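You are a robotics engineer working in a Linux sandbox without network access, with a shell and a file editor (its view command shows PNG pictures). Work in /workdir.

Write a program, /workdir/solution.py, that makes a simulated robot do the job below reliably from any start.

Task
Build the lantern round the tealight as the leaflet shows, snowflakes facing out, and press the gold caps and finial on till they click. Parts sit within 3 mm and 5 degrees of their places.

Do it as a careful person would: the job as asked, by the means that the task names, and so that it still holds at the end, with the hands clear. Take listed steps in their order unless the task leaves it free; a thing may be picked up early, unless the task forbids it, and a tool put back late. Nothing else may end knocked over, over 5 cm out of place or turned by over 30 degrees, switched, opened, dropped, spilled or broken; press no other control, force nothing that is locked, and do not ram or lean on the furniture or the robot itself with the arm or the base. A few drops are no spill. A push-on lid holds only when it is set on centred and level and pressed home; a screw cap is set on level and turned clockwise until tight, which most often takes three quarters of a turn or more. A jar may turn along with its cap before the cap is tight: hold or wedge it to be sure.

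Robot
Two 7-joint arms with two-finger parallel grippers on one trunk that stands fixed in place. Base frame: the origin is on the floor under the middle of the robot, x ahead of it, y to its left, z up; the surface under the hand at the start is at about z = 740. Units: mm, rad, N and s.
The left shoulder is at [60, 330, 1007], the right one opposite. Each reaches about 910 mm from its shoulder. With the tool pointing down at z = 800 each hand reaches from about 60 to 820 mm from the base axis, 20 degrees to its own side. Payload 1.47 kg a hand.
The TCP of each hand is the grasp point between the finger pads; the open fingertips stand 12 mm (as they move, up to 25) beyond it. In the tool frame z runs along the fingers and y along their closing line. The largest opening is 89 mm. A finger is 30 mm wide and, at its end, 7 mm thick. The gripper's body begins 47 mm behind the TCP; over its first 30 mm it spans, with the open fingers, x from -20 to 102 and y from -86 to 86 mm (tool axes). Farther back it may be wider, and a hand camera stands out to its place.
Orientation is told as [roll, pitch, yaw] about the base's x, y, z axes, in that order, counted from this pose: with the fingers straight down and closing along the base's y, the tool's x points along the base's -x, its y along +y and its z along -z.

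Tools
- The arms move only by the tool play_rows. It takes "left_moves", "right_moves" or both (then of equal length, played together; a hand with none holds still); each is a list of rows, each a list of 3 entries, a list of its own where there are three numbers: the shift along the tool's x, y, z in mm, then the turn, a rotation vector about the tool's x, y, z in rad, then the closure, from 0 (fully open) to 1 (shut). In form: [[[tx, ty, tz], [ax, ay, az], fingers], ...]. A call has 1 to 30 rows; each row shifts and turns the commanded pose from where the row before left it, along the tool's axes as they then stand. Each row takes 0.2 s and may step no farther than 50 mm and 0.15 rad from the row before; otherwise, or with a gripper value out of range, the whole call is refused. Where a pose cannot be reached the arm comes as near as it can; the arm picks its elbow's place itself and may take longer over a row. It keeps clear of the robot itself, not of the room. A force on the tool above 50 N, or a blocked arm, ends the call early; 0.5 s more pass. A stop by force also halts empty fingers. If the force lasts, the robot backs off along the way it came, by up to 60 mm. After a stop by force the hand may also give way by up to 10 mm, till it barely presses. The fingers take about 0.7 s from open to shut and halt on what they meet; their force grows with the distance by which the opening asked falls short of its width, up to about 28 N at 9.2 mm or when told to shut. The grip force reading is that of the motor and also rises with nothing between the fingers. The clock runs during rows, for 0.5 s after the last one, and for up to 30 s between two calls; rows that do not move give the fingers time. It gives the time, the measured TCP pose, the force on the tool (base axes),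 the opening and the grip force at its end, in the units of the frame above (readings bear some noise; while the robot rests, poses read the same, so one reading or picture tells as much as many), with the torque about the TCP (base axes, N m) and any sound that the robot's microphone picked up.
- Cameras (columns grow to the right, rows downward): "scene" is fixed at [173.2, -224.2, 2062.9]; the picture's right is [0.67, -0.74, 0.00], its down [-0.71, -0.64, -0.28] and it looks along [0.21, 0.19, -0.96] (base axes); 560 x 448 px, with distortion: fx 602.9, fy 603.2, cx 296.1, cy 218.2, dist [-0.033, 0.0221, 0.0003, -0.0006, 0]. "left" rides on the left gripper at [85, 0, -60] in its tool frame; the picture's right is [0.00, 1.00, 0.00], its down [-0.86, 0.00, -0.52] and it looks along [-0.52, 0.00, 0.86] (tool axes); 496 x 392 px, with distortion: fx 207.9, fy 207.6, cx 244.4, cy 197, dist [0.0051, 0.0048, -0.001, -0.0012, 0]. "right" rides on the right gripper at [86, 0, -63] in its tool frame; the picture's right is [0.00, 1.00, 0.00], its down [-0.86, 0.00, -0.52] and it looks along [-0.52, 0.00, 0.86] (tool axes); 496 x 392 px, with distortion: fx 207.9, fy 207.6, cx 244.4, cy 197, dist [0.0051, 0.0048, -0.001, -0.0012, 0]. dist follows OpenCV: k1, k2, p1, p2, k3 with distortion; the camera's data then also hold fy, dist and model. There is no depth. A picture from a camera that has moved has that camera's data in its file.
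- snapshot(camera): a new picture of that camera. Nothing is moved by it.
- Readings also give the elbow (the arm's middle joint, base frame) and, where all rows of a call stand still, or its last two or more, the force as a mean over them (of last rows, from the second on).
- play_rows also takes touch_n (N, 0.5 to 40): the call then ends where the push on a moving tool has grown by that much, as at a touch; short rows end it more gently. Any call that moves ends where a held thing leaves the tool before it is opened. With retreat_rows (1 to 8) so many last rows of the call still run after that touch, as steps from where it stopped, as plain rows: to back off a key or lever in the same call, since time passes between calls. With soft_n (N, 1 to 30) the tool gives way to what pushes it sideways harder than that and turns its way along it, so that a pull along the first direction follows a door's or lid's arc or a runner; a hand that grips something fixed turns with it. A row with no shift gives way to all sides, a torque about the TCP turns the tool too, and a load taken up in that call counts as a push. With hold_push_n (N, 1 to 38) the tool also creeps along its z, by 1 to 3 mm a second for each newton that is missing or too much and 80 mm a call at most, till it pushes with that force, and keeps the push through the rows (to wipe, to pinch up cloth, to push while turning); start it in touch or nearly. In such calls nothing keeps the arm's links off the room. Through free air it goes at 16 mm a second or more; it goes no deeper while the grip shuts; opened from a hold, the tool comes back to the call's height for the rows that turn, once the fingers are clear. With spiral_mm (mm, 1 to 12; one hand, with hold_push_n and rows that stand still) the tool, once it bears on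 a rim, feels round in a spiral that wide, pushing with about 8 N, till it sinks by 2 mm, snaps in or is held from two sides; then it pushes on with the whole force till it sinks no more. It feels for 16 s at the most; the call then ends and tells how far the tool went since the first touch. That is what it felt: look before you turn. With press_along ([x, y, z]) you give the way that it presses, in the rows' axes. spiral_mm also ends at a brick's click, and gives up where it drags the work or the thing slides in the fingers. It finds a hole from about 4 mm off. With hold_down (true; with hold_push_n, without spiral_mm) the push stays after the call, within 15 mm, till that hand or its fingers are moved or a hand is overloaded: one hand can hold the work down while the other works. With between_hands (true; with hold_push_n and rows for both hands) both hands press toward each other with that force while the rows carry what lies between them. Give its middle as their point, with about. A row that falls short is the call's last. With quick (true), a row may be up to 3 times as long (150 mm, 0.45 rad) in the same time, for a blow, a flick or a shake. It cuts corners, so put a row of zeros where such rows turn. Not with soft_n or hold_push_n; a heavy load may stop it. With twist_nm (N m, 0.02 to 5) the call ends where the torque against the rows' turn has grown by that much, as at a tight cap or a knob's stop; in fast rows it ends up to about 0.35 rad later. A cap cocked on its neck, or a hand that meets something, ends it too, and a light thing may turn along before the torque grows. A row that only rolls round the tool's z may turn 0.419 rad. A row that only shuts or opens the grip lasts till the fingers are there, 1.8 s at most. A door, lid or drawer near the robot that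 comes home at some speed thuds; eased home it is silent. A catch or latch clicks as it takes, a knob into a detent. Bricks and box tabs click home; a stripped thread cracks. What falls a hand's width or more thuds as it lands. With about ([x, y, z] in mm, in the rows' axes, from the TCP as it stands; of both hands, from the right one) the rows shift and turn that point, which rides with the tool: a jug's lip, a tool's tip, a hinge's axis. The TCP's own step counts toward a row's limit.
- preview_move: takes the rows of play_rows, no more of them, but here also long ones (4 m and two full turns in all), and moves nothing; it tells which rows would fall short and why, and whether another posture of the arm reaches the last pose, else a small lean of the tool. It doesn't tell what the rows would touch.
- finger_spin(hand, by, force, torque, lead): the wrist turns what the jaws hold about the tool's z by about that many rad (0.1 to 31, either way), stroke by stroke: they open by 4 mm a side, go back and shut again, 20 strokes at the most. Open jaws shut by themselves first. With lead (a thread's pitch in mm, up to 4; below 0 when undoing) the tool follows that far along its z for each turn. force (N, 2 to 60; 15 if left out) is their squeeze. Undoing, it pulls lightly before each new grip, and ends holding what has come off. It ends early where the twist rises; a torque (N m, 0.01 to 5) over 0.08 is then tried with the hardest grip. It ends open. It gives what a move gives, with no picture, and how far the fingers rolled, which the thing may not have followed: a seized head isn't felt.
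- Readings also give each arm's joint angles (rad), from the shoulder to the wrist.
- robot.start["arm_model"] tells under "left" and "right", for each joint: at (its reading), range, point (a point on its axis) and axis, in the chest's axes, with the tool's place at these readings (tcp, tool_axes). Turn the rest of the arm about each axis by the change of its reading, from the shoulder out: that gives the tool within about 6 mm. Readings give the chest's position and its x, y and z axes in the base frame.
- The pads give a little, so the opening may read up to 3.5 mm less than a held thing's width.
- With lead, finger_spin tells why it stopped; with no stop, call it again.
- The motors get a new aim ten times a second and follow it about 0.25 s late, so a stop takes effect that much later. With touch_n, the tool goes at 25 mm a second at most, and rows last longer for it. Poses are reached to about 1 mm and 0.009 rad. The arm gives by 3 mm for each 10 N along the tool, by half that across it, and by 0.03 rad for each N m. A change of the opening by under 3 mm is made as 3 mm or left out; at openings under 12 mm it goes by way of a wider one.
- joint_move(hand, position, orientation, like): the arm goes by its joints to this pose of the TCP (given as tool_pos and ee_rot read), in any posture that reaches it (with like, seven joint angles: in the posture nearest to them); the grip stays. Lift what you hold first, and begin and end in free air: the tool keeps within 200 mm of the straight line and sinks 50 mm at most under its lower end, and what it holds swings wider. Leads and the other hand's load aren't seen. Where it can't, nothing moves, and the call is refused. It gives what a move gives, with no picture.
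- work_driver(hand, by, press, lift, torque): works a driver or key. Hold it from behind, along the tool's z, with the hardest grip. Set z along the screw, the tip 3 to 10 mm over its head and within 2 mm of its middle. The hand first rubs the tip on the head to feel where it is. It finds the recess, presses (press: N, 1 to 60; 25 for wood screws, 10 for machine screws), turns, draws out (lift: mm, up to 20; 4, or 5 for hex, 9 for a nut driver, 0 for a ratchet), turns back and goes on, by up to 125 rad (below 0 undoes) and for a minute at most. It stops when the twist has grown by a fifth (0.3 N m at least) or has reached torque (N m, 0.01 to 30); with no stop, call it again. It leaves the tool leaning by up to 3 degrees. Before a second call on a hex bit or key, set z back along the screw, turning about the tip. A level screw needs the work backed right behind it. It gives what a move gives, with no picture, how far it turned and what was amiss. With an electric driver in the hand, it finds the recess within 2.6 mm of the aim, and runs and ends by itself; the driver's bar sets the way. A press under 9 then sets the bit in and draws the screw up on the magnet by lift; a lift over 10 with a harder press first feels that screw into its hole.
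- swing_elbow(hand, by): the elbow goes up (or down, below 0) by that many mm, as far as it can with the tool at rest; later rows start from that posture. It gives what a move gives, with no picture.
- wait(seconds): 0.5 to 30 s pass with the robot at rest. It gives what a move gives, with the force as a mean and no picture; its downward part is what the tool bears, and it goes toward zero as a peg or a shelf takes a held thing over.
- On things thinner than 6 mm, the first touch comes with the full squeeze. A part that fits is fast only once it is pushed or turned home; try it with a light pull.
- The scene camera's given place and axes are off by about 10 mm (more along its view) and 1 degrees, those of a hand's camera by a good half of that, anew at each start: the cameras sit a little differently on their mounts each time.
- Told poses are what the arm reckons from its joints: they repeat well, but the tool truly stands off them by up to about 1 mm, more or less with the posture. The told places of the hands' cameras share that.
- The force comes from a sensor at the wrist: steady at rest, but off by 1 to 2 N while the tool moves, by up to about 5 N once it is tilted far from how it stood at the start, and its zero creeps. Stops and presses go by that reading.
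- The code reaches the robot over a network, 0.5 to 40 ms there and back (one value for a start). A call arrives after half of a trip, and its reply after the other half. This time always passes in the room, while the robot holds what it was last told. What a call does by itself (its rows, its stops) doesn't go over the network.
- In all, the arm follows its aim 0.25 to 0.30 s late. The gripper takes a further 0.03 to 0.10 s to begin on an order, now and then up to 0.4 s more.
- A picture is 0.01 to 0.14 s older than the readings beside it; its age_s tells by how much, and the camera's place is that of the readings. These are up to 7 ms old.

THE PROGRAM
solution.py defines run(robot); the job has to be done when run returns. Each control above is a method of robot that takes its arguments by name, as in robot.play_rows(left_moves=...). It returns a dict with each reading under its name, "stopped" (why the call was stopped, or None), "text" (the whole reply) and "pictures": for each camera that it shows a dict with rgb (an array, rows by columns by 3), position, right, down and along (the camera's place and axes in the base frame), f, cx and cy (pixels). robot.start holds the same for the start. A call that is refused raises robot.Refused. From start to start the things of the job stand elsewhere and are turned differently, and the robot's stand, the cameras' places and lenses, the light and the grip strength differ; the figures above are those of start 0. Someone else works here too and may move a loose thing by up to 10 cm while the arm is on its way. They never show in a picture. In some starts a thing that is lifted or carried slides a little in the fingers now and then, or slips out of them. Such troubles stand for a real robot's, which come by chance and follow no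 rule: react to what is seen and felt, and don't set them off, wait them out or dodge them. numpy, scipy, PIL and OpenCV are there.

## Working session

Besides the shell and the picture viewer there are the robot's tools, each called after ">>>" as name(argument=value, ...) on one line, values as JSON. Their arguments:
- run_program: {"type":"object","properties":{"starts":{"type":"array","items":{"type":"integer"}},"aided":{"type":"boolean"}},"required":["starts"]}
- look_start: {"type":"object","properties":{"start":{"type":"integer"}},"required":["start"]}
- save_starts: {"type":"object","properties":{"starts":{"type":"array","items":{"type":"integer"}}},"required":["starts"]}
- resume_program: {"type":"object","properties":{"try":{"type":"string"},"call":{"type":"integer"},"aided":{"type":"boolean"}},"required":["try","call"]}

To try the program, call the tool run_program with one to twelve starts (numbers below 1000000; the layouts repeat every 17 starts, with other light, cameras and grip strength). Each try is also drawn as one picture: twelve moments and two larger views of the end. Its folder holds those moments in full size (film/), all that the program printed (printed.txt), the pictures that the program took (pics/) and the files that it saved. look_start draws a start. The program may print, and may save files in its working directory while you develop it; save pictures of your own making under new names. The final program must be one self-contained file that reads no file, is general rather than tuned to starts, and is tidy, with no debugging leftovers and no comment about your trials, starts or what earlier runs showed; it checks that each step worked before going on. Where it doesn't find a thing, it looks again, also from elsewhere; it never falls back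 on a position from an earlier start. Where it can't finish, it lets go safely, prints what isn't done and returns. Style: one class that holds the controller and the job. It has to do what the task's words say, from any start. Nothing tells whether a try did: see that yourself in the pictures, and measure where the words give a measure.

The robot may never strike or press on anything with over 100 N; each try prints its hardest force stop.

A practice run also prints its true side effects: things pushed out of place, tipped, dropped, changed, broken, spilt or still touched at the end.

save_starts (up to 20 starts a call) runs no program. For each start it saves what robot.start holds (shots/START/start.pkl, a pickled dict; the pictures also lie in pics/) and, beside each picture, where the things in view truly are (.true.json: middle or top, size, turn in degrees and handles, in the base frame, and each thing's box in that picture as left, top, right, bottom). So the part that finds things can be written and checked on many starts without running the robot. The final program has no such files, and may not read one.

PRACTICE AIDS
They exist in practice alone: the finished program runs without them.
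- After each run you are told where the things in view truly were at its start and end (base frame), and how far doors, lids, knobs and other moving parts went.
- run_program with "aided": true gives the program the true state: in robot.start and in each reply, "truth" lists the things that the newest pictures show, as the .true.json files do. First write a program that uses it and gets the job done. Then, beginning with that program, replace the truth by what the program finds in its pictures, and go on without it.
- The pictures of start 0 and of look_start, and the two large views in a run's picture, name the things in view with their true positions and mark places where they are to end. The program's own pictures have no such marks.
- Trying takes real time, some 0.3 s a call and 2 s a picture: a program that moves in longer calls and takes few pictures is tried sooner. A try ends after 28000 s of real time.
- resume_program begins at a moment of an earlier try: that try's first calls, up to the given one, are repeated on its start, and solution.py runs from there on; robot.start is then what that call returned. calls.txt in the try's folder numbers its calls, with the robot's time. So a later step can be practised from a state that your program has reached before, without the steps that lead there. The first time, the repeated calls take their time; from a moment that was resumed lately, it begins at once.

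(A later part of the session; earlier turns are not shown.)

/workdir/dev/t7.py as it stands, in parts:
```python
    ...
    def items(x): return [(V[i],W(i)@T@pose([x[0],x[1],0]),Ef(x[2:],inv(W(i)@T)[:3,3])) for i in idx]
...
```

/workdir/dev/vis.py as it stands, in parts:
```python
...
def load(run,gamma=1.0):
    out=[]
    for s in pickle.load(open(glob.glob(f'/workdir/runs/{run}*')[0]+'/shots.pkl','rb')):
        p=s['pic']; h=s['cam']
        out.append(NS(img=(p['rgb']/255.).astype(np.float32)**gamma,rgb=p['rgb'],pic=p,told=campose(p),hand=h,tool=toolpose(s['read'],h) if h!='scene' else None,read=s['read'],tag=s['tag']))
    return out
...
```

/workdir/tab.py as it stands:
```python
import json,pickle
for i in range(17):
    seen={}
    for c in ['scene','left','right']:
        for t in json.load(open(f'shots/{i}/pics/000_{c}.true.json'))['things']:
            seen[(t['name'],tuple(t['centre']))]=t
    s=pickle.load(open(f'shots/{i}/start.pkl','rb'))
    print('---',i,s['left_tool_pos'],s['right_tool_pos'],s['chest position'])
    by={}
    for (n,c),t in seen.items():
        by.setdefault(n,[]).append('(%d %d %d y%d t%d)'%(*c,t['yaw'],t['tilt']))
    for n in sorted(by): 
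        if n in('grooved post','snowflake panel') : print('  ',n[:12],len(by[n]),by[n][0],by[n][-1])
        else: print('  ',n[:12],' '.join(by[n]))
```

View /workdir/pics/a.png

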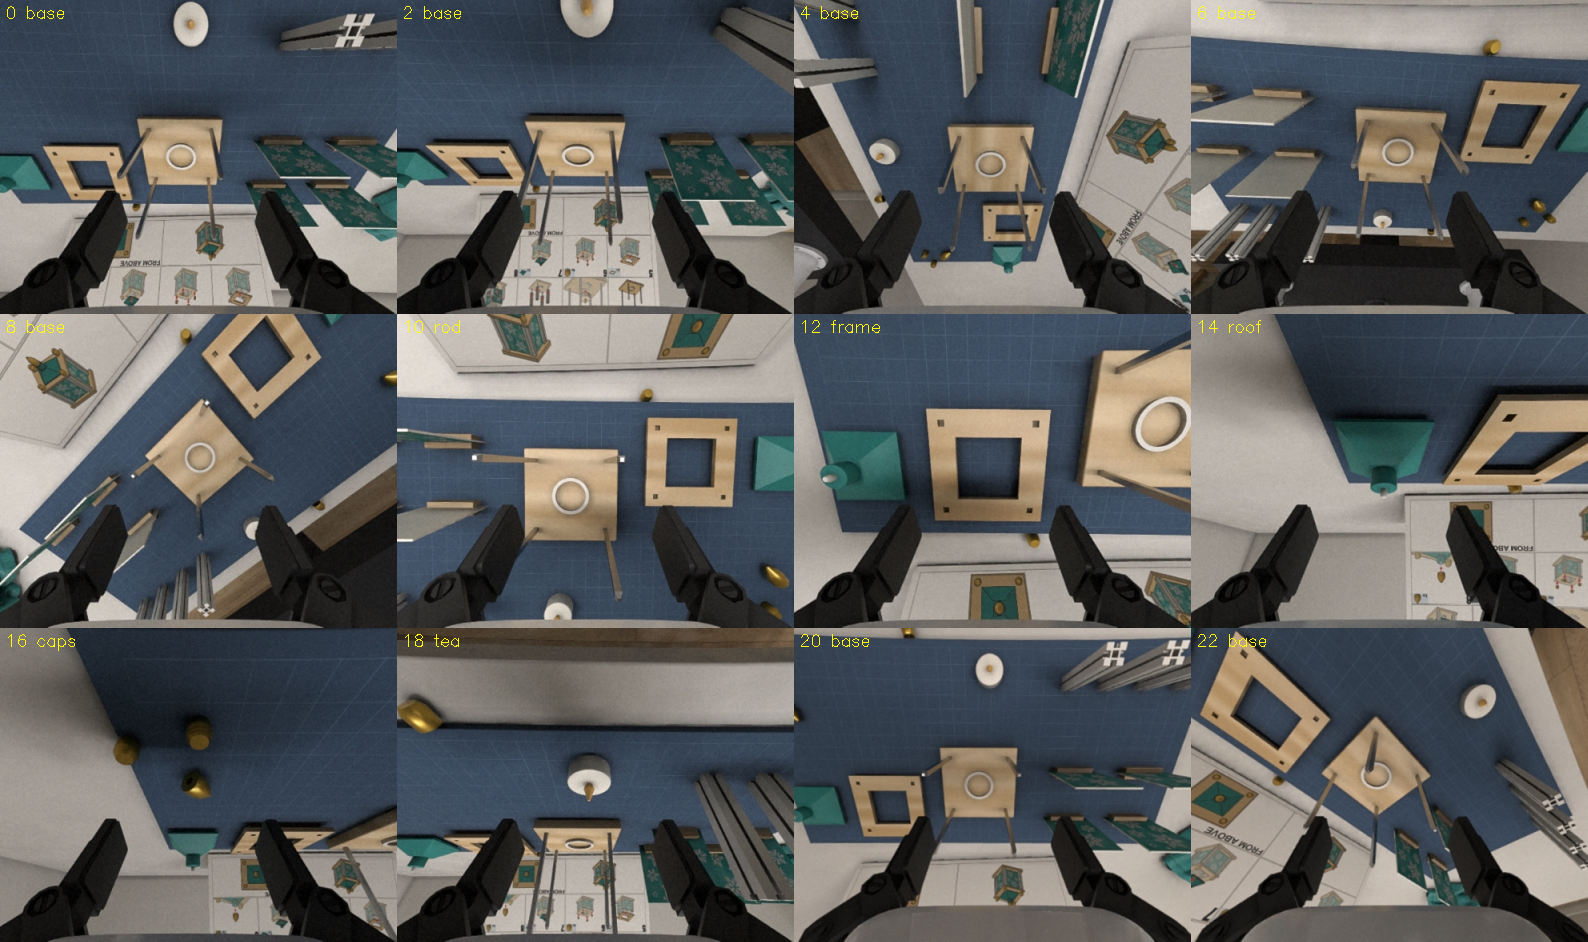

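```bash
mkdir -p /workdir/src && cd /workdir/src && cat > 00_head.py <<'E'
"""Builds the snowflake lantern round its tealight with two arms.

Lengths are in mm, angles in rad and forces in N. A pose is a 4 x 4 matrix, and
so is a box: its columns are its three half edges and its middle.
"""
from itertools import product
from types import SimpleNamespace as Record

import cv2
import numpy as np
from numpy.linalg import inv, norm
from scipy.ndimage import gaussian_filter1d
from scipy.sparse.csgraph import dijkstra
from scipy.spatial import ConvexHull
from scipy.spatial.transform import Rotation

TABLE_HEIGHT = 740.0
MAT_THICKNESS = 8.0
WIDEST = 88.8                               # opening of a gripper
EYE = np.eye(4)
DOWN = np.diag([-1.0, 1.0, -1.0, 1.0])      # the tool at roll, pitch and yaw of zero


class Trouble(Exception):
    """A step did not work out."""

E
cat > 10_geometry.py <<'E'

# ---------------------------------------------------------------- geometry

def pose(place=(0, 0, 0), turn=(0, 0, 0)):
    """Poses from places and rotation vectors."""
    place, turn = np.broadcast_arrays(np.asarray(place, float), np.asarray(turn, float))
    result = np.tile(EYE, place.shape[:-1] + (1, 1))
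    turns = Rotation.from_rotvec(turn.reshape(-1, 3).copy()).as_matrix()
    result[..., :3, :3] = turns.reshape(place.shape + (3,))
    result[..., :3, 3] = place
    return result


def up(height):
    return pose(np.multiply.outer(height, (0, 0, 1)))


def yawed(angle):
    return pose(turn=np.multiply.outer(angle, (0, 0, 1)))


def pitched(angle):
    return pose(turn=np.multiply.outer(angle, (0, 1, 0)))


def round_about(count):
    """That many even turns about z."""
    return yawed(np.arange(count) * 2 * np.pi / count)


def turn_of(frame):
    """The rotation vectors of poses."""
    turns = Rotation.from_matrix(frame[..., :3, :3].reshape(-1, 3, 3))
    return turns.as_rotvec().reshape(frame.shape[:-2] + (3,))


def apply(frame, points):
    return points @ frame[:3, :3].T + frame[:3, 3]


def unit(vectors):
    return vectors / np.maximum(norm(vectors, axis=-1, keepdims=True), 1e-9)


def apart(first, second):
    """Distance and angle between poses."""
    step = inv(first) @ second
    return norm(step[..., :3, 3], axis=-1), norm(turn_of(step), axis=-1)


def between(first, second, count):
    """Poses in that many even steps from the first (left out) to the second."""
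    step = inv(first) @ second
    shares = np.arange(1, count + 1)[:, None] / count
    return first @ pose(shares * step[:3, 3], shares * turn_of(step))


def box(x, y, z, margin=0.0):
    """A box from its span along each axis; a lone number is half a span about zero."""
    spans = np.array([(-s, s) if np.isscalar(s) else sorted(s) for s in (x, y, z)], float)
    result = np.diag([*((spans[:, 1] - spans[:, 0]) / 2 + margin), 1.0])
    result[:3, 3] = spans.mean(1)
    return result


def grown(boxes, margin):
    result = np.array(boxes, float)
    result[..., :3, :3] *= 1 + margin / norm(result[..., :3, :3], axis=-2, keepdims=True)
    return result


def beam(start, end, half):
    """Boxes of square section between points."""
    along = (end - start) / 2
    side = unit(np.cross(along, (0.31, 0.93, 0.2)))
    result = np.tile(EYE, along.shape[:-1] + (1, 1))
    columns = half * side, half * unit(np.cross(along, side)), along, start + along
    result[..., :3, :] = np.stack(columns, -1)
    return result


def box_gaps(first, second):
    """Gaps between pairs of boxes along their best separating axes."""
    a, b = first[:, :3, :3].swapaxes(1, 2), second[:, :3, :3].swapaxes(1, 2)
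    crossed = np.cross(a[:, :, None], b[:, None]).reshape(-1, 9, 3)
    axes = np.concatenate([a, b, crossed], 1)
    usable = norm(axes, axis=2) > 1e-6
    axes = unit(axes)
    gaps = (abs(axes @ (first - second)[:, :3, 3:])[..., 0]
            - abs(axes @ first[:, :3, :3]).sum(2) - abs(axes @ second[:, :3, :3]).sum(2))
    return np.where(usable, gaps, -np.inf).max(1)


def clearance(moving, fixed, enough=15.0):
    """For each set of moving boxes, its least gap to the fixed ones (or to a set of its own)."""
    result = np.full(len(moving), float(enough))
    fixed = np.broadcast_to(fixed, (len(moving),) + fixed.shape[-3:])
    for at in range(0, len(moving), 200):
        a, b = moving[at:at + 200], fixed[at:at + 200]
        extent = abs(a[:, :, None, :3, :3]).sum(-1) + abs(b[:, None, :, :3, :3]).sum(-1)
        rough = (abs(a[:, :, None, :3, 3] - b[:, None, :, :3, 3]) - extent).max(-1)
        n, i, j = np.nonzero(rough < enough)
        np.minimum.at(result, at + n, box_gaps(a[n, i], b[n, j]))
    return result


def box_planes(boxes):
    """The outward face planes of boxes."""
    rows = inv(boxes)[:, :3]
    planes = np.concatenate([rows, -rows], 1) - (0, 0, 0, 1)
    return planes / norm(planes[..., :3], axis=-1, keepdims=True)


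def blocked(points, eye, solids):
    """Which points lie in or behind any convex solid (given by its planes), seen from the eye."""
    near = solids[..., :3] @ points.T + solids[..., 3:] + 0.15
    far = (solids[..., :3] @ eye + solids[..., 3])[..., None] + 0.15
    crossing = near / np.where(abs(near - far) < 1e-9, 1e-9, near - far)
    enter = np.where(near > 0, np.where(far > 0, 2, crossing), 0).max(1)
    leave = np.where((near <= 0) & (far > 0), crossing, 1).min(1)
    return (enter < leave).any(0)

E
cat > 30_arm.py <<'E'

# ---------------------------------------------------------------- arm and gripper

def fingertip(opening):
    """How far the fingertips stand beyond the TCP; they swing on links 55 mm long."""
    return np.sqrt(55.0 ** 2 - (opening / 2 - 8.9) ** 2) - 30.0


def finger_boxes(opening):
    tip, half = fingertip(opening), opening / 2
    knuckle_y = np.interp(opening, (0, 18, 38, WIDEST), (52, 60, 68, 86))
    knuckle_z = np.interp(opening, (0, 18, 38, WIDEST), (-40, -42, -48, -68))
    boxes = [box(8, knuckle_y, (-80, knuckle_z + 10), 2)]
    for side in (-1, 1):
        pad = side * half, side * (half + 7)
        boxes += [box(15, pad, (tip - 39, tip - 2)),
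                  box(13, pad, (tip - 39, tip)),
                  box(11, (side * half, side * (half + 13)), (tip - 40, tip - 10)),
                  box(15, (side * half, side * (half + 19)), (-50, tip - 36)),
                  box(8, (side * half, side * (knuckle_y + half + 19) / 2),
                      (-60, (knuckle_z + tip - 20) / 2))]
    return np.array(boxes)


def hand_boxes(opening):
    """Fingers, body, camera and wrist in the tool frame, the larger pieces with a margin."""
    body = [box((-27, 33), 55, (-80, -47), 3), box((-39, 38), 55, (-165, -80), 5),
            box((-59, -30), 19, (-123, -79), 5), box((68, 113), 22, (-103, -55), 7),
            box((30, 105), 16, (-135, -85), 7), box(45, 45, (-295, -165), 8)]
    return np.concatenate([finger_boxes(opening), body])


def make_arm(model, start):
    """An arm's joints as twists in the base frame."""
    chest = pose(start["chest position"])
    chest[:3, :3] = np.transpose(start["chest axes"])
    points = apply(chest, np.array(model["point"], float))
    axes = unit(np.array(model["axis"], float) @ chest[:3, :3].T)
    twists = np.zeros((7, 4, 4))
    twists[:, :3, :3] = np.cross(axes[:, None], -np.eye(3))
    twists[:, :3, 3] = np.cross(points, axes)
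    tool = pose(model["tcp"], Rotation.from_matrix(np.transpose(model["tool_axes"])).as_rotvec())
    low, high = np.transpose(model["range"])
    return Record(at=np.array(model["at"]), points=points, axes=axes, twists=twists,
                  tool=chest @ tool, low=low, high=high)


def forward(arm, joints):
    """Tool poses, and the joints' points and axes, for rows of joint angles."""
    angle = (joints - arm.at)[..., None, None]
    frames = EYE + np.sin(angle) * arm.twists + (1 - np.cos(angle)) * (arm.twists @ arm.twists)
    for i in range(1, 7):
        frames[:, i] = frames[:, i - 1] @ frames[:, i]
    points = (frames[..., :3, :3] @ arm.points[..., None])[..., 0] + frames[..., :3, 3]
    axes = (frames[..., :3, :3] @ arm.axes[..., None])[..., 0]
    return frames[:, 6] @ arm.tool, points, axes


def postures(arm, tools):
    """Joint angles with the elbow on top for tool poses, and how awkward each posture is."""
    joints = np.tile([0.0, 0.1, 0.0, 1.5, 0.0, 1.3, 0.0], (len(tools), 1))
    wrist = tools[:, :3, 3] - 247 * tools[:, :3, 2] - arm.points[0]
    seed = forward(arm, joints[:1])[0][0, :3, 3] - arm.points[0]
    bearing = np.arctan2(wrist[:, 1], wrist[:, 0]) - np.arctan2(seed[1], seed[0])
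    joints[:, 0] = np.angle(np.exp(1j * bearing)) * arm.axes[0, 2]
    free, low = [0, 1, 3, 4, 5], np.maximum(arm.low + 0.1, (-9, -9, -9, 0.46, -9, -9, -9))
    missed = np.full(len(tools), np.inf)
    busy = np.flatnonzero(norm(wrist, axis=1) < 740)
    for _ in range(30):
        now, points, axes = forward(arm, joints[busy])
        goal, along = tools[busy], now[:, None, :3, 2]
        error = np.c_[(goal - now)[:, :3, 3], 250 * (goal - now)[:, :3, 2]]
        slope = np.concatenate([np.cross(axes, now[:, None, :3, 3] - points),
                                250 * np.cross(axes, along)], 2)[:, free]
        missed[busy] = norm(error, axis=1)
        normal = slope @ slope.swapaxes(1, 2) + np.eye(5) * (4 + 20 * missed[busy, None, None])
        step = np.linalg.solve(normal, slope @ error[..., None])[..., 0]
        joints[busy[:, None], free] += np.clip(step, -0.5, 0.5)
        joints = np.clip(joints, low, arm.high - 0.1)
        busy = busy[missed[busy] > 0.02]
    rest = inv(forward(arm, joints)[0]) @ tools
    joints[:, 6] = np.arctan2(rest[:, 1, 0], rest[:, 0, 0]) * (arm.axes[6] @ arm.tool[:3, 2])
    strain = (np.maximum(0, 0.9 - joints[:, 3]) * 5 + np.maximum(0, 0.7 - joints[:, 5]) * 4
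              + np.maximum(0, abs(joints[:, 6]) - 2.0) * 2
              + np.maximum(0, abs(joints[:, 4]) - 1.2) + np.maximum(0, joints[:, 3] - 2.6) * 4)
    fine = (missed < 0.3) & (joints[:, 5] > 0.25) & (abs(joints[:, 6]) < arm.high[6] - 0.35)
    return joints, np.where(fine, strain, np.inf)


def arm_boxes(arm, joints, carried):
    """Boxes of the links and of what the wrist carries, for rows of joint angles."""
    tools, points, _ = forward(arm, joints)
    elbow, wrist = points[:, 3], points[:, 5]
    links = [beam(points[:, 1], elbow, 65), beam(elbow, wrist + 45 * unit(wrist - elbow), 58)]
    return np.concatenate([tools[:, None] @ carried, np.stack(links, 1)], 1)

E
cd /workdir; python - <<'E'
import pickle,time
exec(open('src/00_head.py').read()+open('src/10_geometry.py').read()+open('src/30_arm.py').read())
np.set_printoptions(precision=3,suppress=True,linewidth=200)
s=pickle.load(open('shots/0/start.pkl','rb'))
for h in ('left','right'):
    a=make_arm(s['arm_model'][h],s); print(a.axes[0],a.axes[6])
    print(forward(a,a.at[None])[0][0][:3,3])
    rng=np.random.default_rng(0)
    P=rng.uniform([300,-450,760],[780,450,1100],(3000,3))
    T=pose(P)@yawed(rng.uniform(-3,3,3000))@pitched(rng.uniform(0,1.5,3000))@DOWN@yawed(rng.uniform(-3,3,3000))
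    t=time.time(); q,c=postures(a,T); print(time.time()-t,np.isfinite(c).mean())
    ok=np.isfinite(c); d,an=apart(forward(a,q[ok])[0],T[ok]); print(d.max(),an.max()); print(q[ok].min(0),q[ok].max(0))
    t=time.time(); g=clearance(arm_boxes(a,q[ok],hand_boxes(40)),np.array([box((300,900),500,(700,740))]+[box((500+i*5,505+i*5),5,(740,880)) for i in range(30)])); print(time.time()-t,(g>0).mean())
E
```

```text
[ 0.  0. -1.] [-0.  0.  1.]
[ 426.328  180.071 1082.2  ]
0.049799442291259766 0.456
0.1113830573404529 7.843723237841468e-07
[-1.132 -1.194  0.     0.486 -2.721  0.251 -2.701] [1.537 1.61  0.    3.054 2.767 2.718 2.702]
0.0785367488861084 0.8845029239766082
[0. 0. 1.] [ 0.  0. -1.]
[ 427.871 -177.129 1002.   ]
0.04419898986816406 0.46266666666666667
0.07630616355915582 8.459449199218502e-07
[-1.297 -1.456  0.     0.478 -2.828  0.25  -2.704] [1.503 1.548 0.    3.048 2.721 2.686 2.704]
0.07371139526367188 0.8904899135446686
```

```bash
cd /workdir; ls src; wc -l src/*; python tab.py | grep -E "^---|corner|fini|teal" | awk 'NR>32' | cut -c1-150
```

```text
00_head.py
10_geometry.py
30_arm.py
   26 src/00_head.py
  122 src/10_geometry.py
   96 src/30_arm.py
  244 total
--- 8 [358.7, 157.0, 1089.5] [423.9, -186.0, 1031.9] [-0.1, -0.0, 1007.0]
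   battery teal (632 70 765 y-64 t0)
   corner cap (750 -89 748 y-88 t0) (410 -98 756 y127 t0) (751 -299 748 y-2 t0) (445 -355 756 y-90 t0)
   pointed fini (732 -50 758 y23 t90)
--- 9 [383.7, 79.2, 1092.0] [496.7, -289.6, 1008.7] [0.1, 0.1, 1007.0]
   battery teal (649 32 765 y-152 t0)
   corner cap (519 -301 756 y90 t0) (509 -402 756 y173 t0) (810 -134 756 y85 t0) (545 -405 756 y-90 t0)
   pointed fini (644 -264 758 y54 t90)
--- 10 [422.6, 189.2, 1073.3] [437.8, -151.1, 1049.7] [-0.0, 0.2, 1007.0]
   battery teal (491 96 765 y75 t0)
   corner cap (455 -151 756 y171 t0) (638 -224 756 y-32 t0) (591 -100 756 y-67 t0) (495 -255 756 y-90 t0)
   pointed fini (785 -85 758 y-77 t90)
--- 11 [484.4, 94.8, 1015.3] [389.4, -249.7, 1079.6] [-0.1, -0.1, 1007.0]
   battery teal (544 13 765 y139 t0)
   corner cap (617 -316 756 y-89 t0) (481 -179 748 y-112 t90) (595 -210 756 y-180 t0) (545 -355 756 y-90 t0)
   pointed fini (561 -444 749 y169 t108)
--- 12 [424.5, 183.6, 1026.3] [404.5, -224.5, 1102.4] [-0.0, -0.0, 1007.0]
   battery teal (436 44 765 y67 t0)
   corner cap (514 159 756 y-177 t0) (500 -130 756 y-99 t0) (525 -357 756 y10 t0) (445 -305 756 y-90 t0)
   pointed fini (406 -270 758 y-53 t90)
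--- 13 [445.7, 124.7, 1054.2] [465.8, -387.6, 1054.1] [-0.1, -0.0, 1007.0]
   battery teal (493 -51 765 y-176 t0)
   corner cap (465 -452 756 y-151 t0) (505 -357 756 y46 t0) (614 -339 756 y11 t0) (495 -405 756 y-90 t0)
   pointed fini (463 -296 758 y-178 t90)
--- 14 [370.7, 126.5, 1089.5] [412.5, -211.6, 1087.0] [-0.0, 0.1, 1006.9]
   battery teal (401 68 765 y-83 t0)
   corner cap (397 -202 756 y7 t0) (320 -21 756 y155 t0) (309 -234 756 y164 t0) (345 -355 756 y-90 t0)
   pointed fini (277 -334 749 y-165 t108)
--- 15 [460.1, 51.0, 972.8] [485.8, -320.2, 1041.3] [0.1, 0.2, 1006.9]
   battery teal (411 -34 765 y75 t0)
   corner cap (333 -132 748 y-118 t90) (492 -268 756 y118 t0) (354 -227 756 y-93 t0) (395 -405 756 y-90 t0)
   pointed fini (677 -387 758 y47 t90)
--- 16 [393.6, 243.5, 1083.4] [444.7, -128.3, 1018.7] [-0.1, -0.1, 1006.9]
   battery teal (512 81 765 y149 t0)
   corner cap (559 -139 756 y175 t0) (639 -293 756 y-180 t0) (786 -182 756 y-87 t0) (495 -255 756 y-90 t0)
   pointed fini (466 17 758 y-16 t90)
```

```bash
cd /workdir/src && cat > 40_shapes.py <<'E'

# ---------------------------------------------------------------- the parts

def lathe(profile, sides=24, at=(0, 0)):
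    """Corners of a round solid, or with four sides a square one, from (half width, z) pairs."""
    angles = (np.arange(sides) + 0.5) * 2 * np.pi / sides
    ring = np.c_[np.cos(angles), np.sin(angles)] / np.cos(np.pi / sides) ** (1 if sides == 4 else 0.7)
    return np.array([(*(half * spoke + at), z) for half, z in profile for spoke in ring])


def corners(block):
    return apply(block, np.array(list(product((-1.0, 1.0), repeat=3))))


def make_shape(solids, marks=(), spacing=4.0):
    """Points along the edges of convex solids, and along loops drawn on faces that look up."""
    edges, planes = [], []
    for points in solids:
        hull = ConvexHull(points)
        planes.append(np.unique(hull.equations.round(5), axis=0))
        for face, (ends, neighbours) in enumerate(zip(hull.simplices, hull.neighbors)):
            for corner, other in enumerate(neighbours):
                normals = hull.equations[[face, other], :3]
                if face < other and normals[0] @ normals[1] < 0.9999:
                    edges.append((*points[np.delete(ends, corner)], normals))
    for loop in marks:
        edges += [(a, b, np.array([(0, 0, 1.0), (0, 0, -1.0)]))
                  for a, b in zip(loop, np.roll(loop, 1, 0))]
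    samples = []
    for a, b, normals in edges:
        count = max(1, round(norm(b - a) / spacing))
        samples += [(a + (b - a) * (i + 0.5) / count, unit(b - a), *normals) for i in range(count)]
    samples = np.array(samples)
    return Record(points=samples[:, 0], along=samples[:, 1], normals=samples[:, 2:], planes=planes,
                  crease=(samples[:, 2] * samples[:, 3]).sum(1) < 0.75)


def make_grasps(width, spots, tilts, depths, sideways=(0,), turns=(0,), flips=(0,), extra=0.0):
    """Tool poses in a part's frame that pinch a spot of it along the part's y.

    The tool leans by a tilt (degrees) from straight down; the spot lies a depth behind the
    fingertips and so far sideways on the pads.
    """
    grasps = []
    for spot, tilt, depth, side, turn, flip in product(spots, tilts, depths, sideways, turns, flips):
        tool = (yawed(np.radians(turn)) @ pose(spot) @ pitched(np.radians(tilt)) @ DOWN
                @ yawed(flip * np.pi) @ pose((-side, 0, depth - fingertip(width))))
        cost = extra + abs(tilt) / 30 + abs(side) / 8 + abs(spot[0]) / 30 + (max(depths) - depth) / 4
        grasps.append(Record(tool=tool, width=width, cost=cost))
    return grasps


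def both(*sizes):
    return [sign * size for size in sizes for sign in (1, -1)]


def make_kinds():
    """The kit. A part's frame has its origin in the middle of its foot and z up.

    entry: how far above its seat a part first meets what guides it.
    """
    rods = list(product((46, -46), repeat=2))
    post_top = np.array([(3, 9, 100), (9, 9, 100), (9, 3, 100)], float)
    base = Record(
        name="base", symmetry=round_about(4),
        shape=make_shape([lathe([(61.5, 0), (61.5, 16)], 4)],
                         [lathe([(20, 22)]), lathe([(24, 22)])], 6),
        boxes=[box(61.5, 61.5, (0, 16)), box(24, 24, (16, 22))]
        + [pose((x, y, 0)) @ box(2.5, 2.5, (16, 132)) for x, y in rods])
    tealight = Record(
        name="tealight", symmetry=round_about(24), entry=6,
        shape=make_shape([lathe([(19, 0), (19, 17.5)])]),
        boxes=[box(19, 19, (0, 17.5)), box(4, 4, (17.5, 34))],
        grasps=make_grasps(38, [(0, 0, 13)], [0] + both(8, 16), [4.5, 3], [0] + both(6)))
    post = Record(
        name="post", symmetry=round_about(4), entry=116,
        shape=make_shape([lathe([(9, 0), (9, 100)], 4)], [], 3),
        boxes=[box(9, 9, (0, 100))],
        grasps=make_grasps(18, [(0, 0, 86)], [0] + both(15, 30, 45), [14])
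        + make_grasps(18, [(0, 0, 80)], both(60, 75, 90), [12, 6]))
    panel = Record(
        name="panel", symmetry=EYE[None], entry=100, skews=both(0.05),
        shape=make_shape([corners(box(40, 1, (0, 100)))], [], 5),
        boxes=[box(40, 1, (0, 100))],
        grasps=make_grasps(2, [(x, 0, 88) for x in [0] + both(14, 28)],
                           [0] + both(12, 24, 36, 48, 60, 75), [12], flips=(0, 1))
        + make_grasps(2, [(x, 0, 12) for x in both(25)], both(100, 135), [12], flips=(0, 1)))
    frame = Record(
        name="crown frame", symmetry=round_about(4), entry=16,
        shape=make_shape([lathe([(59, 0), (59, 6)], 4)],
                         [lathe([(33, 6)], 4)] + [lathe([(3.3, 6)], 4, at) for at in rods], 6),
        boxes=list(round_about(4) @ box(59, (33, 59), (0, 6))),
        grasps=make_grasps(26, [(0, 46, 3)], [0] + both(10), [6, 2.5], flips=(0, 1)))
    cap = Record(
        name="cap", symmetry=round_about(24), entry=10,
        shape=make_shape([lathe([(8, 0), (8, 10), (5.4, 16)])], [], 2.5),
        boxes=[box(8, 8, (0, 16))],
        grasps=make_grasps(16, [(0, 0, 8)], [0] + both(10, 20, 30, 70, 80, 90, 100), [5.5, 4],
                           [0] + both(5, 10)))
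    roof = Record(
        name="roof", symmetry=round_about(4), entry=6,
        shape=make_shape([lathe([(37, 6), (37, 8.5), (12, 30)], 4), lathe([(11, 30), (11, 46)]),
                          lathe([(30.5, 0), (32.5, 6)], 4)]),
        boxes=[box(37, 37, (0, 12)), box(28, 28, (12, 20)), box(18, 18, (20, 28)),
               box(11, 11, (28, 46)), box(2.5, 2.5, (46, 53))],
        grasps=make_grasps(22, [(0, 0, 39)], [0] + both(10, 20), [7, 4.5], [0] + both(6)))
    finial = Record(
        name="finial", symmetry=round_about(24), entry=7,
        shape=make_shape([lathe([(8, 0), (10, 6), (10, 12), (6, 22), (1, 28)])], [], 2.5),
        boxes=[box(10, 10, (0, 16)), box(6, 6, (16, 28))],
        grasps=make_grasps(20, [(0, 0, 9)], [0] + both(15, 30, 60, 70, 80, 90, 100, 110), [7, 5],
                           [0] + both(5, 9)))
    kinds = base, tealight, post, panel, frame, cap, roof, finial
    for kind in kinds:
        kind.boxes = np.array(kind.boxes)
    return kinds


BASE, TEALIGHT, POST, PANEL, FRAME, CAP, ROOF, FINIAL = make_kinds()

# The leaflet's steps: a kind of part and its seats in the base's frame.
STEPS = [(TEALIGHT, [up(16)]),
         (POST, round_about(4) @ pose((46, 46, 16))),
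         (PANEL, round_about(4) @ pose((0, 46, 16))),
         (FRAME, [up(116)]),
         (CAP, round_about(4) @ pose((46, 46, 122))),
         (ROOF, [up(116)]),
         (FINIAL, [up(162)])]

E
cat > 50_vision.py <<'E'

# ---------------------------------------------------------------- fitting shapes to pictures

def link(value, shift=0.0, turn=0.0):
    """A pose in a chain, which a fit may change by about that much along and about its axes."""
    sigma = np.r_[np.ones(3) * shift, np.ones(3) * turn]
    return Record(pose=value, prior=value, sigma=sigma, spread=sigma)


def chained(chain):
    result = EYE
    for part in chain:
        result = result @ part.pose
    return result


def project(view, points):
    """Pixels of points given in the camera's frame."""
    x, y = (points[..., i] / np.maximum(points[..., 2], 1.0) for i in (0, 1))
    k1, k2, p1, p2, k3 = view.distortion
    r2 = np.minimum(x * x + y * y, 4.0)
    gain = 1 + r2 * (k1 + r2 * (k2 + r2 * k3))
    bent = (x * gain + 2 * p1 * x * y + p2 * (r2 + 2 * x * x),
            y * gain + 2 * p2 * x * y + p1 * (r2 + 2 * y * y))
    return np.stack(bent, -1) * view.focal + view.centre


def in_picture(view, pixels, rim=4):
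    return ((pixels > rim) & (pixels < np.array(view.image.shape[1::-1]) - 1 - rim)).all(-1)


def sample(image, pixels):
    """An image's values at pixels, which come as rows by columns by two."""
    return cv2.remap(image, pixels.astype(np.float32), None, cv2.INTER_CUBIC,
                     borderMode=cv2.BORDER_REPLICATE)


def outline(view, shape, placed, covers):
    """The edge points of a shape that the view shows; covers are boxes in the camera's frame."""
    eye = inv(placed)[:3, 3]
    facing = (shape.normals * (eye - shape.points)[:, None]).sum(-1) > 0
    shown = np.flatnonzero((facing[:, 0] != facing[:, 1]) | (facing.all(1) & shape.crease))
    for planes in shape.planes:
        shown = shown[~blocked(shape.points[shown], eye, planes[None])]
    points = apply(placed, shape.points[shown])
    keep = (points[:, 2] > 20) & in_picture(view, project(view, points))
    return shown[keep & ~blocked(points, np.zeros(3), box_planes(covers))]


def nearest_edges(view, pixels, normals, reach):
    """For each pixel, the offset along its normal to a clear edge, and that edge's contrast."""
    steps = np.arange(-reach - 2, reach + 2.01, 0.5)
    line = pixels[:, None] + steps[:, None] * normals[:, None]
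    tangent = (normals[:, ::-1] * (1, -1))[:, None]
    profile = sum(sample(view.image, line + k * tangent) for k in (-1, 0, 1)).clip(0) / 3
    slopes = gaussian_filter1d(profile, 1.2, axis=1, order=1, mode="nearest")
    level = gaussian_filter1d(profile, 2.5, axis=1, mode="nearest")
    slope = norm(slopes, axis=2)
    contrast = norm(slopes / (level + 0.004) ** 0.55, axis=2)[:, 1:-1]
    peak = ((slope[:, 1:-1] >= slope[:, :-2]) & (slope[:, 1:-1] > slope[:, 2:])
            & (abs(steps[1:-1]) <= reach))
    score = peak * contrast * np.exp(-0.5 * (steps[1:-1] / (0.8 * reach)) ** 2)
    rows, best = np.arange(len(pixels)), score.argmax(1)
    a, b, c = (slope[rows, best + k] for k in (0, 1, 2))
    offset = steps[best + 1] + 0.25 * (a - c) / np.minimum(a - 2 * b + c, -1e-9)
    return offset, (peak * contrast)[rows, best]


def edge_equations(sight, free, reach):
    """Edge offsets of one sight, their weights, and their slopes against the free links."""
    view, shape, placed = sight.view, sight.shape, chained(sight.chain)
    shown = outline(view, shape, placed, sight.covers)
    slopes = np.zeros((len(shown), len(free), 6))
    if not len(shown):
        return np.zeros(0), np.zeros(0), slopes
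    points = apply(placed, shape.points[shown])
    pixels = project(view, points)
    ahead = project(view, points + 0.1 * shape.along[shown] @ placed[:3, :3].T)
    normals = unit(ahead - pixels)[:, ::-1] * (1, -1)
    offset, contrast = nearest_edges(view, pixels, normals, reach)
    pull = np.stack([((project(view, points + 0.01 * axis) - pixels) * normals).sum(1) / 0.01
                     for axis in np.eye(3)], 1)
    frame = EYE
    for part in sight.chain:
        frame = frame @ part.pose
        if id(part) in free:
            local = pull @ frame[:3, :3]
            slopes[:, list(free).index(id(part))] = (
                np.c_[local, np.cross(apply(inv(frame), points), local)] * part.sigma)
    return offset, np.clip((contrast - 0.015) / 0.04, 0, 1), slopes


def fit(sights, reaches=(6, 4, 3, 2, 2)):
    """Moves the links of the sights' chains till the shapes' edges lie on the pictures' edges.

    Each sight is told its support: for each shown edge point, whether an edge is there.
    """
    free = {id(part): part for sight in sights for part in sight.chain if part.sigma.any()}
    for reach in reaches:
        equations = [edge_equations(sight, free, reach) for sight in sights]
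        offset, weight, slopes = (np.concatenate(column) for column in zip(*equations))
        slopes = slopes.reshape(len(offset), 6 * len(free))
        moved = np.array([inv(part.prior) @ part.pose for part in free.values()])
        sigma = np.array([part.sigma for part in free.values()])
        moved = (np.c_[moved[:, :3, 3], turn_of(moved)] / np.maximum(sigma, 1e-9)) * (sigma > 0)
        step = np.zeros(slopes.shape[1])
        for scale in reach / np.array([1.5, 2.5, 4, 5, 5]):
            robust = weight / (1 + ((offset - slopes @ step) / scale) ** 2) ** 2 / 0.6 ** 2
            normal = slopes.T @ (slopes * robust[:, None]) + np.eye(len(step))
            step = np.linalg.solve(normal, slopes.T @ (robust * offset) - moved.ravel())
        for part, change in zip(free.values(), step.reshape(-1, 6) * sigma):
            part.pose = part.pose @ pose(change[:3], change[3:])
    for part, spread in zip(free.values(), np.sqrt(np.diag(inv(normal))).reshape(-1, 6) * sigma):
        part.spread = spread
    for sight, (offset, weight, slopes) in zip(sights, equations):
        miss = offset - slopes.reshape(len(offset), len(step)) @ step
        sight.support = (weight > 0) & (abs(miss) < 0.8)

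E
cat > 60_control.py <<'E'

class LanternBuilder:
    """The controller and the job."""

    def __init__(self, robot):
        self.robot = robot
        self.state = robot.start
        self.hands = [self.make_hand(name) for name in ("left", "right")]
        self.parts = []
        self.base = None
        self.mat = None
        self.furniture = [box((150, 1300), 900, (TABLE_HEIGHT - 60, TABLE_HEIGHT)),
                          box((-200, 130), 260, (TABLE_HEIGHT - 60, 1400))]

    def make_hand(self, name):
        hand = Record(name=name, arm=make_arm(self.state["arm_model"][name], self.state),
                      part=None, hold=None)
        hand.aim = self.tool(hand)
        hand.closure = max(0.0, 1 - self.reading(hand, "grip_width") / WIDEST)
        picture = self.state["pictures"][name]
        camera = pose(picture["position"])
        camera[:3, :3] = Rotation.from_matrix(
            np.transpose([picture[axis] for axis in ("right", "down", "along")])).as_matrix()
        hand.camera = inv(camera) @ hand.aim
        return hand

    # ------------------------------------------------------------ readings and surroundings

    def reading(self, hand, name):
        return np.array(self.state[f"{hand.name}_{name}"], float)

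    def tool(self, hand):
        turn = Rotation.from_euler("xyz", self.reading(hand, "ee_rot")).as_rotvec()
        return pose(self.reading(hand, "tool_pos"), turn) @ DOWN

    def other(self, hand):
        return self.hands[hand is self.hands[0]]

    def carried(self, hand):
        """Boxes of a hand and of what it holds, in its tool frame."""
        boxes = hand_boxes(float(self.reading(hand, "grip_width")))
        if hand.part:
            boxes = np.concatenate([boxes, hand.hold @ hand.part.kind.boxes])
        return boxes

    def body(self, hand):
        """Boxes of an arm as it stands."""
        joints = self.reading(hand, "joint angles")[None]
        return arm_boxes(hand.arm, joints, self.carried(hand))[0]

    def things(self, without=()):
        """Boxes of the furniture and of the parts that no hand holds."""
        left_out = [id(part) for part in (*without, *(hand.part for hand in self.hands))]
        boxes = [part.pose @ part.kind.boxes for part in self.parts if id(part) not in left_out]
        return np.concatenate([self.furniture] + boxes)

    # ------------------------------------------------------------ moving

    def rows(self, hand, path, stride):
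        rows, here = [], hand.aim
        for goal in path:
            distance, angle = apart(here, goal)
            for there in between(here, goal, int(max(distance / stride, angle / 0.145)) + 1):
                step = inv(here) @ there
                rows.append([step[:3, 3].tolist(), turn_of(step).tolist(), hand.closure])
                here = there
        return rows

    def move(self, hand, path, stride=45.0, **guard):
        """Goes through poses along straight lines; tells whether nothing stopped it."""
        rows = self.rows(hand, path, stride)
        for at in range(0, len(rows), 30):
            self.state = self.robot.play_rows(**{f"{hand.name}_moves": rows[at:at + 30]}, **guard)
            if self.state["stopped"]:
                hand.aim = self.tool(hand)
                return False
        hand.aim = path[-1]
        return True

    def set_fingers(self, hand, opening):
        hand.closure = float(np.clip(1 - opening / WIDEST, 0, 1))
        self.move(hand, [hand.aim] * 2)
        return float(self.reading(hand, "grip_width"))

    def settle(self, hand, goal, point=(0, 0, 0), within=0.3):
        """Corrects the aim till a point of the tool reads where the goal has it."""
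        for _ in range(4):
            error = apply(goal, np.array(point, float)) - apply(self.tool(hand), np.array(point, float))
            if norm(error) < within or norm(error) > 15:
                break
            self.move(hand, [pose(error) @ hand.aim])

    def leg(self, hand, first, second, fixed):
        """Tool poses along a straight line in joint space, if that keeps clear of things."""
        carried = self.carried(hand)
        count = int(abs(second - first) @ (700, 600, 500, 600, 300, 350, 130) / 14) + 2
        joints = np.linspace(first, second, count)
        boxes = arm_boxes(hand.arm, joints, carried)
        gaps = clearance(boxes, fixed)
        tools = forward(hand.arm, joints)[0]
        distance, angle = apart(tools[:-1], tools[1:])
        way = np.r_[0, np.cumsum(np.maximum(distance, angle * 300))]
        needed = np.minimum(gaps[0] + 0.1 * way, gaps[-1] + 0.1 * (way[-1] - way)) - 1.0
        if (gaps < np.minimum(needed, 12)).any():
            return None
        marks = np.linspace(0, way[-1], int(way[-1] / 41) + 2)[1:]
        shares = np.interp(marks, way, np.linspace(0, 1, count))[:, None]
        return list(forward(hand.arm, first + shares * (second - first))[0])

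    def route(self, hand, goal):
        """Tool poses from here to the goal, by way of higher and nearer ones where needed."""
        fixed = np.concatenate([self.things(), grown(self.body(self.other(hand)), 10)])
        shoulder = hand.arm.points[0]
        stops = [hand.aim, goal]
        for end in (hand.aim, goal):
            inward = unit((shoulder - end[:3, 3]) * (1, 1, 0))
            stops += [pose(inward * nearer + (0, 0, higher)) @ end for higher, nearer in
                      ((35, 0), (70, 0), (130, 0), (40, 25), (90, 40), (170, 70), (230, 140))]
            stops += [end @ up(-70), up(60) @ end @ up(-90)]
        stops += [pose((380, y * np.sign(shoulder[1]), 1100)) @ yawed(yaw) @ DOWN
                  for y in (100, 350) for yaw in (np.pi - 1.5, np.pi, np.pi + 1.5)]
        joints, strain = postures(hand.arm, np.array(stops))
        now = self.reading(hand, "joint angles")
        if not np.isfinite(strain[1]):
            raise Trouble(f"a pose is out of the {hand.name} arm's reach")
        if apart(forward(hand.arm, joints[:1])[0][0], hand.aim)[0] > 1:
            joints[0] = now
        joints[0, 6] += 2 * np.pi * np.round((now[6] - joints[0, 6]) / (2 * np.pi))
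        gaps = clearance(arm_boxes(hand.arm, joints, self.carried(hand)), fixed)
        joints = joints[(np.arange(len(stops)) < 2) | (np.isfinite(strain) & (gaps > 8))]
        lengths = norm((joints[:, None] - joints) * (6, 6, 4, 5, 3, 3, 2), axis=2) + 0.6
        legs = {}
        while True:
            before = dijkstra(lengths, indices=0, return_predecessors=True)[1]
            if before[1] < 0:
                raise Trouble(f"no clear way for the {hand.name} arm")
            path, at = [], 1
            while at:
                pair = before[at], at
                if pair not in legs:
                    legs[pair] = self.leg(hand, joints[pair[0]], joints[at], fixed)
                if legs[pair] is None:
                    lengths[pair] = np.inf
                    break
                path, at = legs[pair] + legs[pair][-1:] + path, pair[0]
            else:
                return path[:-2] + [goal]

    def can_follow(self, hand, path):
        rows = self.rows(hand, path, 45.0)
        if len(rows) > 30:
            rows = self.rows(hand, path[:1], 45.0)
        reply = self.robot.preview_move(**{f"{hand.name}_moves": rows})
        return "fall short" not in reply["text"]

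    def travel(self, hand, goal):
        """Goes to a pose through free air."""
        path = self.route(hand, goal)
        self.move(hand, path)

E
cat > 99_run.py <<'E'

def run(robot):
    LanternBuilder(robot).run()
E
cat > ../dev/mk.sh <<'E'
#!/bin/sh
# mk.sh [dev file ...]: builds solution.py from src, with dev files appended
cd /workdir; cat src/*.py > solution.py
for f in "$@"; do cat dev/$f >> solution.py; done
python -c "import ast;ast.parse(open('solution.py').read())" && wc -l solution.py
E
chmod +x ../dev/mk.sh
cat > ../dev/stress.py <<'E'

import time, pickle
np.set_printoptions(precision=2,suppress=True,linewidth=200)
def run(robot):
    b=LanternBuilder(robot); rng=np.random.default_rng(int(robot.start['left_tool_pos'][0]))
    b.furniture+= [box((330,900),700,(740,890)), box((860,1100),700,(740,1030))]
    L,R=b.hands
    park={h.name:pose((300,s*430,1080))@yawed(np.pi)@DOWN for h,s in((L,1),(R,-1))}
    b.travel(L,park['left'])
    first=True
    for h,s in ((R,-1),(L,1)):
        for k in range(22):
            while True:
                T=pose(rng.uniform([330,-100,930],[780,450,1020])*(1,s,1))@yawed(rng.uniform(-3.2,3.2))@pitched(rng.choice([0,0,0,0.3,0.6,1.0,1.57]))@DOWN@yawed(rng.uniform(-3.2,3.2))
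                q,c=postures(h.arm,T[None])
                if c[0]<2.5 and clearance(arm_boxes(h.arm,q,b.carried(h)),np.concatenate([b.things(),grown(b.body(b.other(h)),10)]))[0]>5: break
            t=time.time()
            try: path=b.route(h,T)
            except Trouble as e: print(e); continue
            t=time.time()-t
            rows=b.rows(h,path,45)
            r=robot.preview_move(**{h.name+'_moves':rows[:30]})
            if first: print({k:v for k,v in r.items()}); first=False
            t0=b.state['time']
            ok=b.move(h,path); d,a=apart(b.tool(h),T); j=b.reading(h,'joint angles')
            el=b.reading(h,'elbow')[2]-forward(h.arm,q)[1][0,3,2]
            print(h.name[0],k,len(rows),'cpu %.2f dt %.1f err %.1f %.3f'%(t,b.state['time']-t0,d,a),'q',q[0],'dq',j-q[0],'el %.0f'%el,b.state['stopped'] or '', r['text'][:150] if 'short' in r['text'] else '')
            if d>5 or abs(j[2])>0.7 and k%2:
                b.state=robot.swing_elbow(hand=h.name,by=150); print('  swing',b.state['time'],b.reading(h,'joint angles')-q[0],apart(b.tool(h),T),b.state['text'][:100])
                if d>5: h.aim=b.tool(h)
        b.travel(h,park[h.name])
E
cd /workdir; dev/mk.sh stress.py
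```

```text
685 solution.py
```

>>> run_program(starts=[0])

```text
start 0: the program crashed; ended at 0 s after 0 calls; force stops 0; side effects: none; picture: runs/008_start0/film.png
truly, at the start (base frame, mm): battery tealight middle [392.0, -3.0, 765.0], turned -79.0 degrees; grooved post middle [405.0, 280.0, 798.0], turned -90.0 degrees; snowflake panel middle [539.0, 255.0, 798.0], turned -90.0 degrees; grooved post middle [405.0, 225.0, 798.0], turned -90.0 degrees; snowflake panel middle [539.0, 140.0, 798.0], turned -90.0 degrees; grooved post middle [405.0, 170.0, 798.0], turned -90.0 degrees; snowflake panel middle [629.0, 255.0, 798.0], turned -90.0 degrees; grooved post middle [405.0, 115.0, 798.0], turned -90.0 degrees; snowflake panel middle [629.0, 140.0, 798.0], turned -90.0 degrees; crown frame middle [605.0, -180.0, 759.0], turned -90.0 degrees; lantern roof middle [605.0, -310.0, 774.0], turned -90.0 degrees; corner cap middle [409.0, -353.0, 756.0], turned 128.0 degrees; corner cap middle [698.0, -123.0, 748.0], turned -25.0 degrees; corner cap middle [341.0, -117.0, 748.0], turned -80.0 degrees; corner cap middle [395.0, -305.0, 756.0], turned -90.0 degrees; pointed finial middle [451.0, -303.0, 758.0], turned 38.0 degrees
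truly, at the end (base frame, mm): battery tealight middle [392.0, -3.0, 765.0], turned -79.0 degrees; grooved post middle [405.0, 280.0, 798.0], turned -90.0 degrees; snowflake panel middle [539.0, 255.0, 798.0], turned -90.0 degrees; grooved post middle [405.0, 225.0, 798.0], turned -90.0 degrees; snowflake panel middle [539.0, 140.0, 798.0], turned -90.0 degrees; grooved post middle [405.0, 170.0, 798.0], turned -90.0 degrees; snowflake panel middle [629.0, 255.0, 798.0], turned -90.0 degrees; grooved post middle [405.0, 115.0, 798.0], turned -90.0 degrees; snowflake panel middle [629.0, 140.0, 798.0], turned -90.0 degrees; crown frame middle [605.0, -180.0, 759.0], turned -90.0 degrees; lantern roof middle [605.0, -310.0, 774.0], turned -90.0 degrees; corner cap middle [409.0, -353.0, 756.0], turned 128.0 degrees; corner cap middle [698.0, -123.0, 748.0], turned -25.0 degrees; corner cap middle [341.0, -117.0, 748.0], turned -80.0 degrees; corner cap middle [395.0, -305.0, 756.0], turned -90.0 degrees; pointed finial middle [451.0, -303.0, 758.0], turned 38.0 degrees
Traceback (most recent call last):
  File "solution.py", line 663, in run
    b.travel(L,park['left'])
    ~~~~~~~~^^^^^^^^^^^^^^^^
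  File "solution.py", line 649, in travel
    path = self.route(hand, goal)
  File "solution.py", line 627, in route
    raise Trouble(f"no clear way for the {hand.name} arm")
<run_path>.Trouble: no clear way for the left arm
```

```bash
cd /workdir; cat > dev/mock.py <<'E'
import pickle,glob,json,numpy as np
np.set_printoptions(precision=2,suppress=True,linewidth=200)
G={}
def load(*extra):
    src=''.join(open(f).read() for f in sorted(glob.glob('/workdir/src/*.py')))+''.join(open('/workdir/dev/'+e).read() for e in extra)
    open('/tmp/built.py','w').write(src)
    exec(compile(src,'/tmp/built.py','exec'),G); return G
class Mock:
    class Refused(Exception): pass
    def __init__(s,k):
        s.start=pickle.load(open(f'/workdir/shots/{k}/start.pkl','rb')); s.st=dict(s.start); s.st.pop('pictures')
        s.arm={h:G['make_arm'](s.start['arm_model'][h],s.start) for h in('left','right')}
        s.T={h:G['pose'](s.st[h+'_tool_pos'],G['Rotation'].from_euler('xyz',s.st[h+'_ee_rot']).as_rotvec())@G['DOWN'] for h in s.arm}
        s.minw={'left':0,'right':0}
    def play_rows(s,**k):
        for h in s.arm:
            rows=k.get(h+'_moves')
            if not rows: continue
            assert len(rows)<=30
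            for t,r,g in rows:
                assert np.linalg.norm(t)<=50 and np.linalg.norm(r)<=0.15,(t,r)
                s.T[h]=s.T[h]@G['pose'](t,r); s.st['time']+=0.2
            s.st['time']+=0.5
            s.st[h+'_grip_width']=max(88.8*(1-g),s.minw[h]); s.st[h+'_tool_pos']=s.T[h][:3,3].tolist()
            s.st[h+'_ee_rot']=G['Rotation'].from_matrix((s.T[h]@G['DOWN'])[:3,:3]).as_euler('xyz').tolist()
            q,c=G['postures'](s.arm[h],s.T[h][None]); s.st[h+'_joint angles']=q[0].tolist(); s.st[h+'_elbow']=G['forward'](s.arm[h],q)[1][0,3].tolist()
        s.st=dict(s.st); return s.st
    def preview_move(s,**k): return {'text':'ok'}
    def swing_elbow(s,**k): return s.st
E
cd dev; cat > t.py <<'E'
from mock import *
globals().update(load('stress.py'))
r=Mock(0); b=LanternBuilder(r); L,R=b.hands
b.furniture+= [box((330,900),700,(740,890)), box((860,1100),700,(740,1030))]
T=pose((300,430,1080))@yawed(np.pi)@DOWN
q,c=postures(L.arm,np.array([L.aim,T])); print(q,c)
for f in b.furniture: print(clearance(arm_boxes(L.arm,q,b.carried(L)),f[None]))
print(clearance(arm_boxes(L.arm,q,b.carried(L)),grown(b.body(R),10)))
print(b.leg(L,q[0],q[1],b.things()) is None)
E
python t.py
```

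```text
[[ 0.39 -0.28  0.    2.   -0.    1.42 -2.75]
 [-0.39 -0.75  0.    2.34  0.    1.55 -0.4 ]] [inf  0.]
[15. 15.]
[-30.44 -74.59]
[15. 15.]
[15. 15.]
[15. 15.]
True
```

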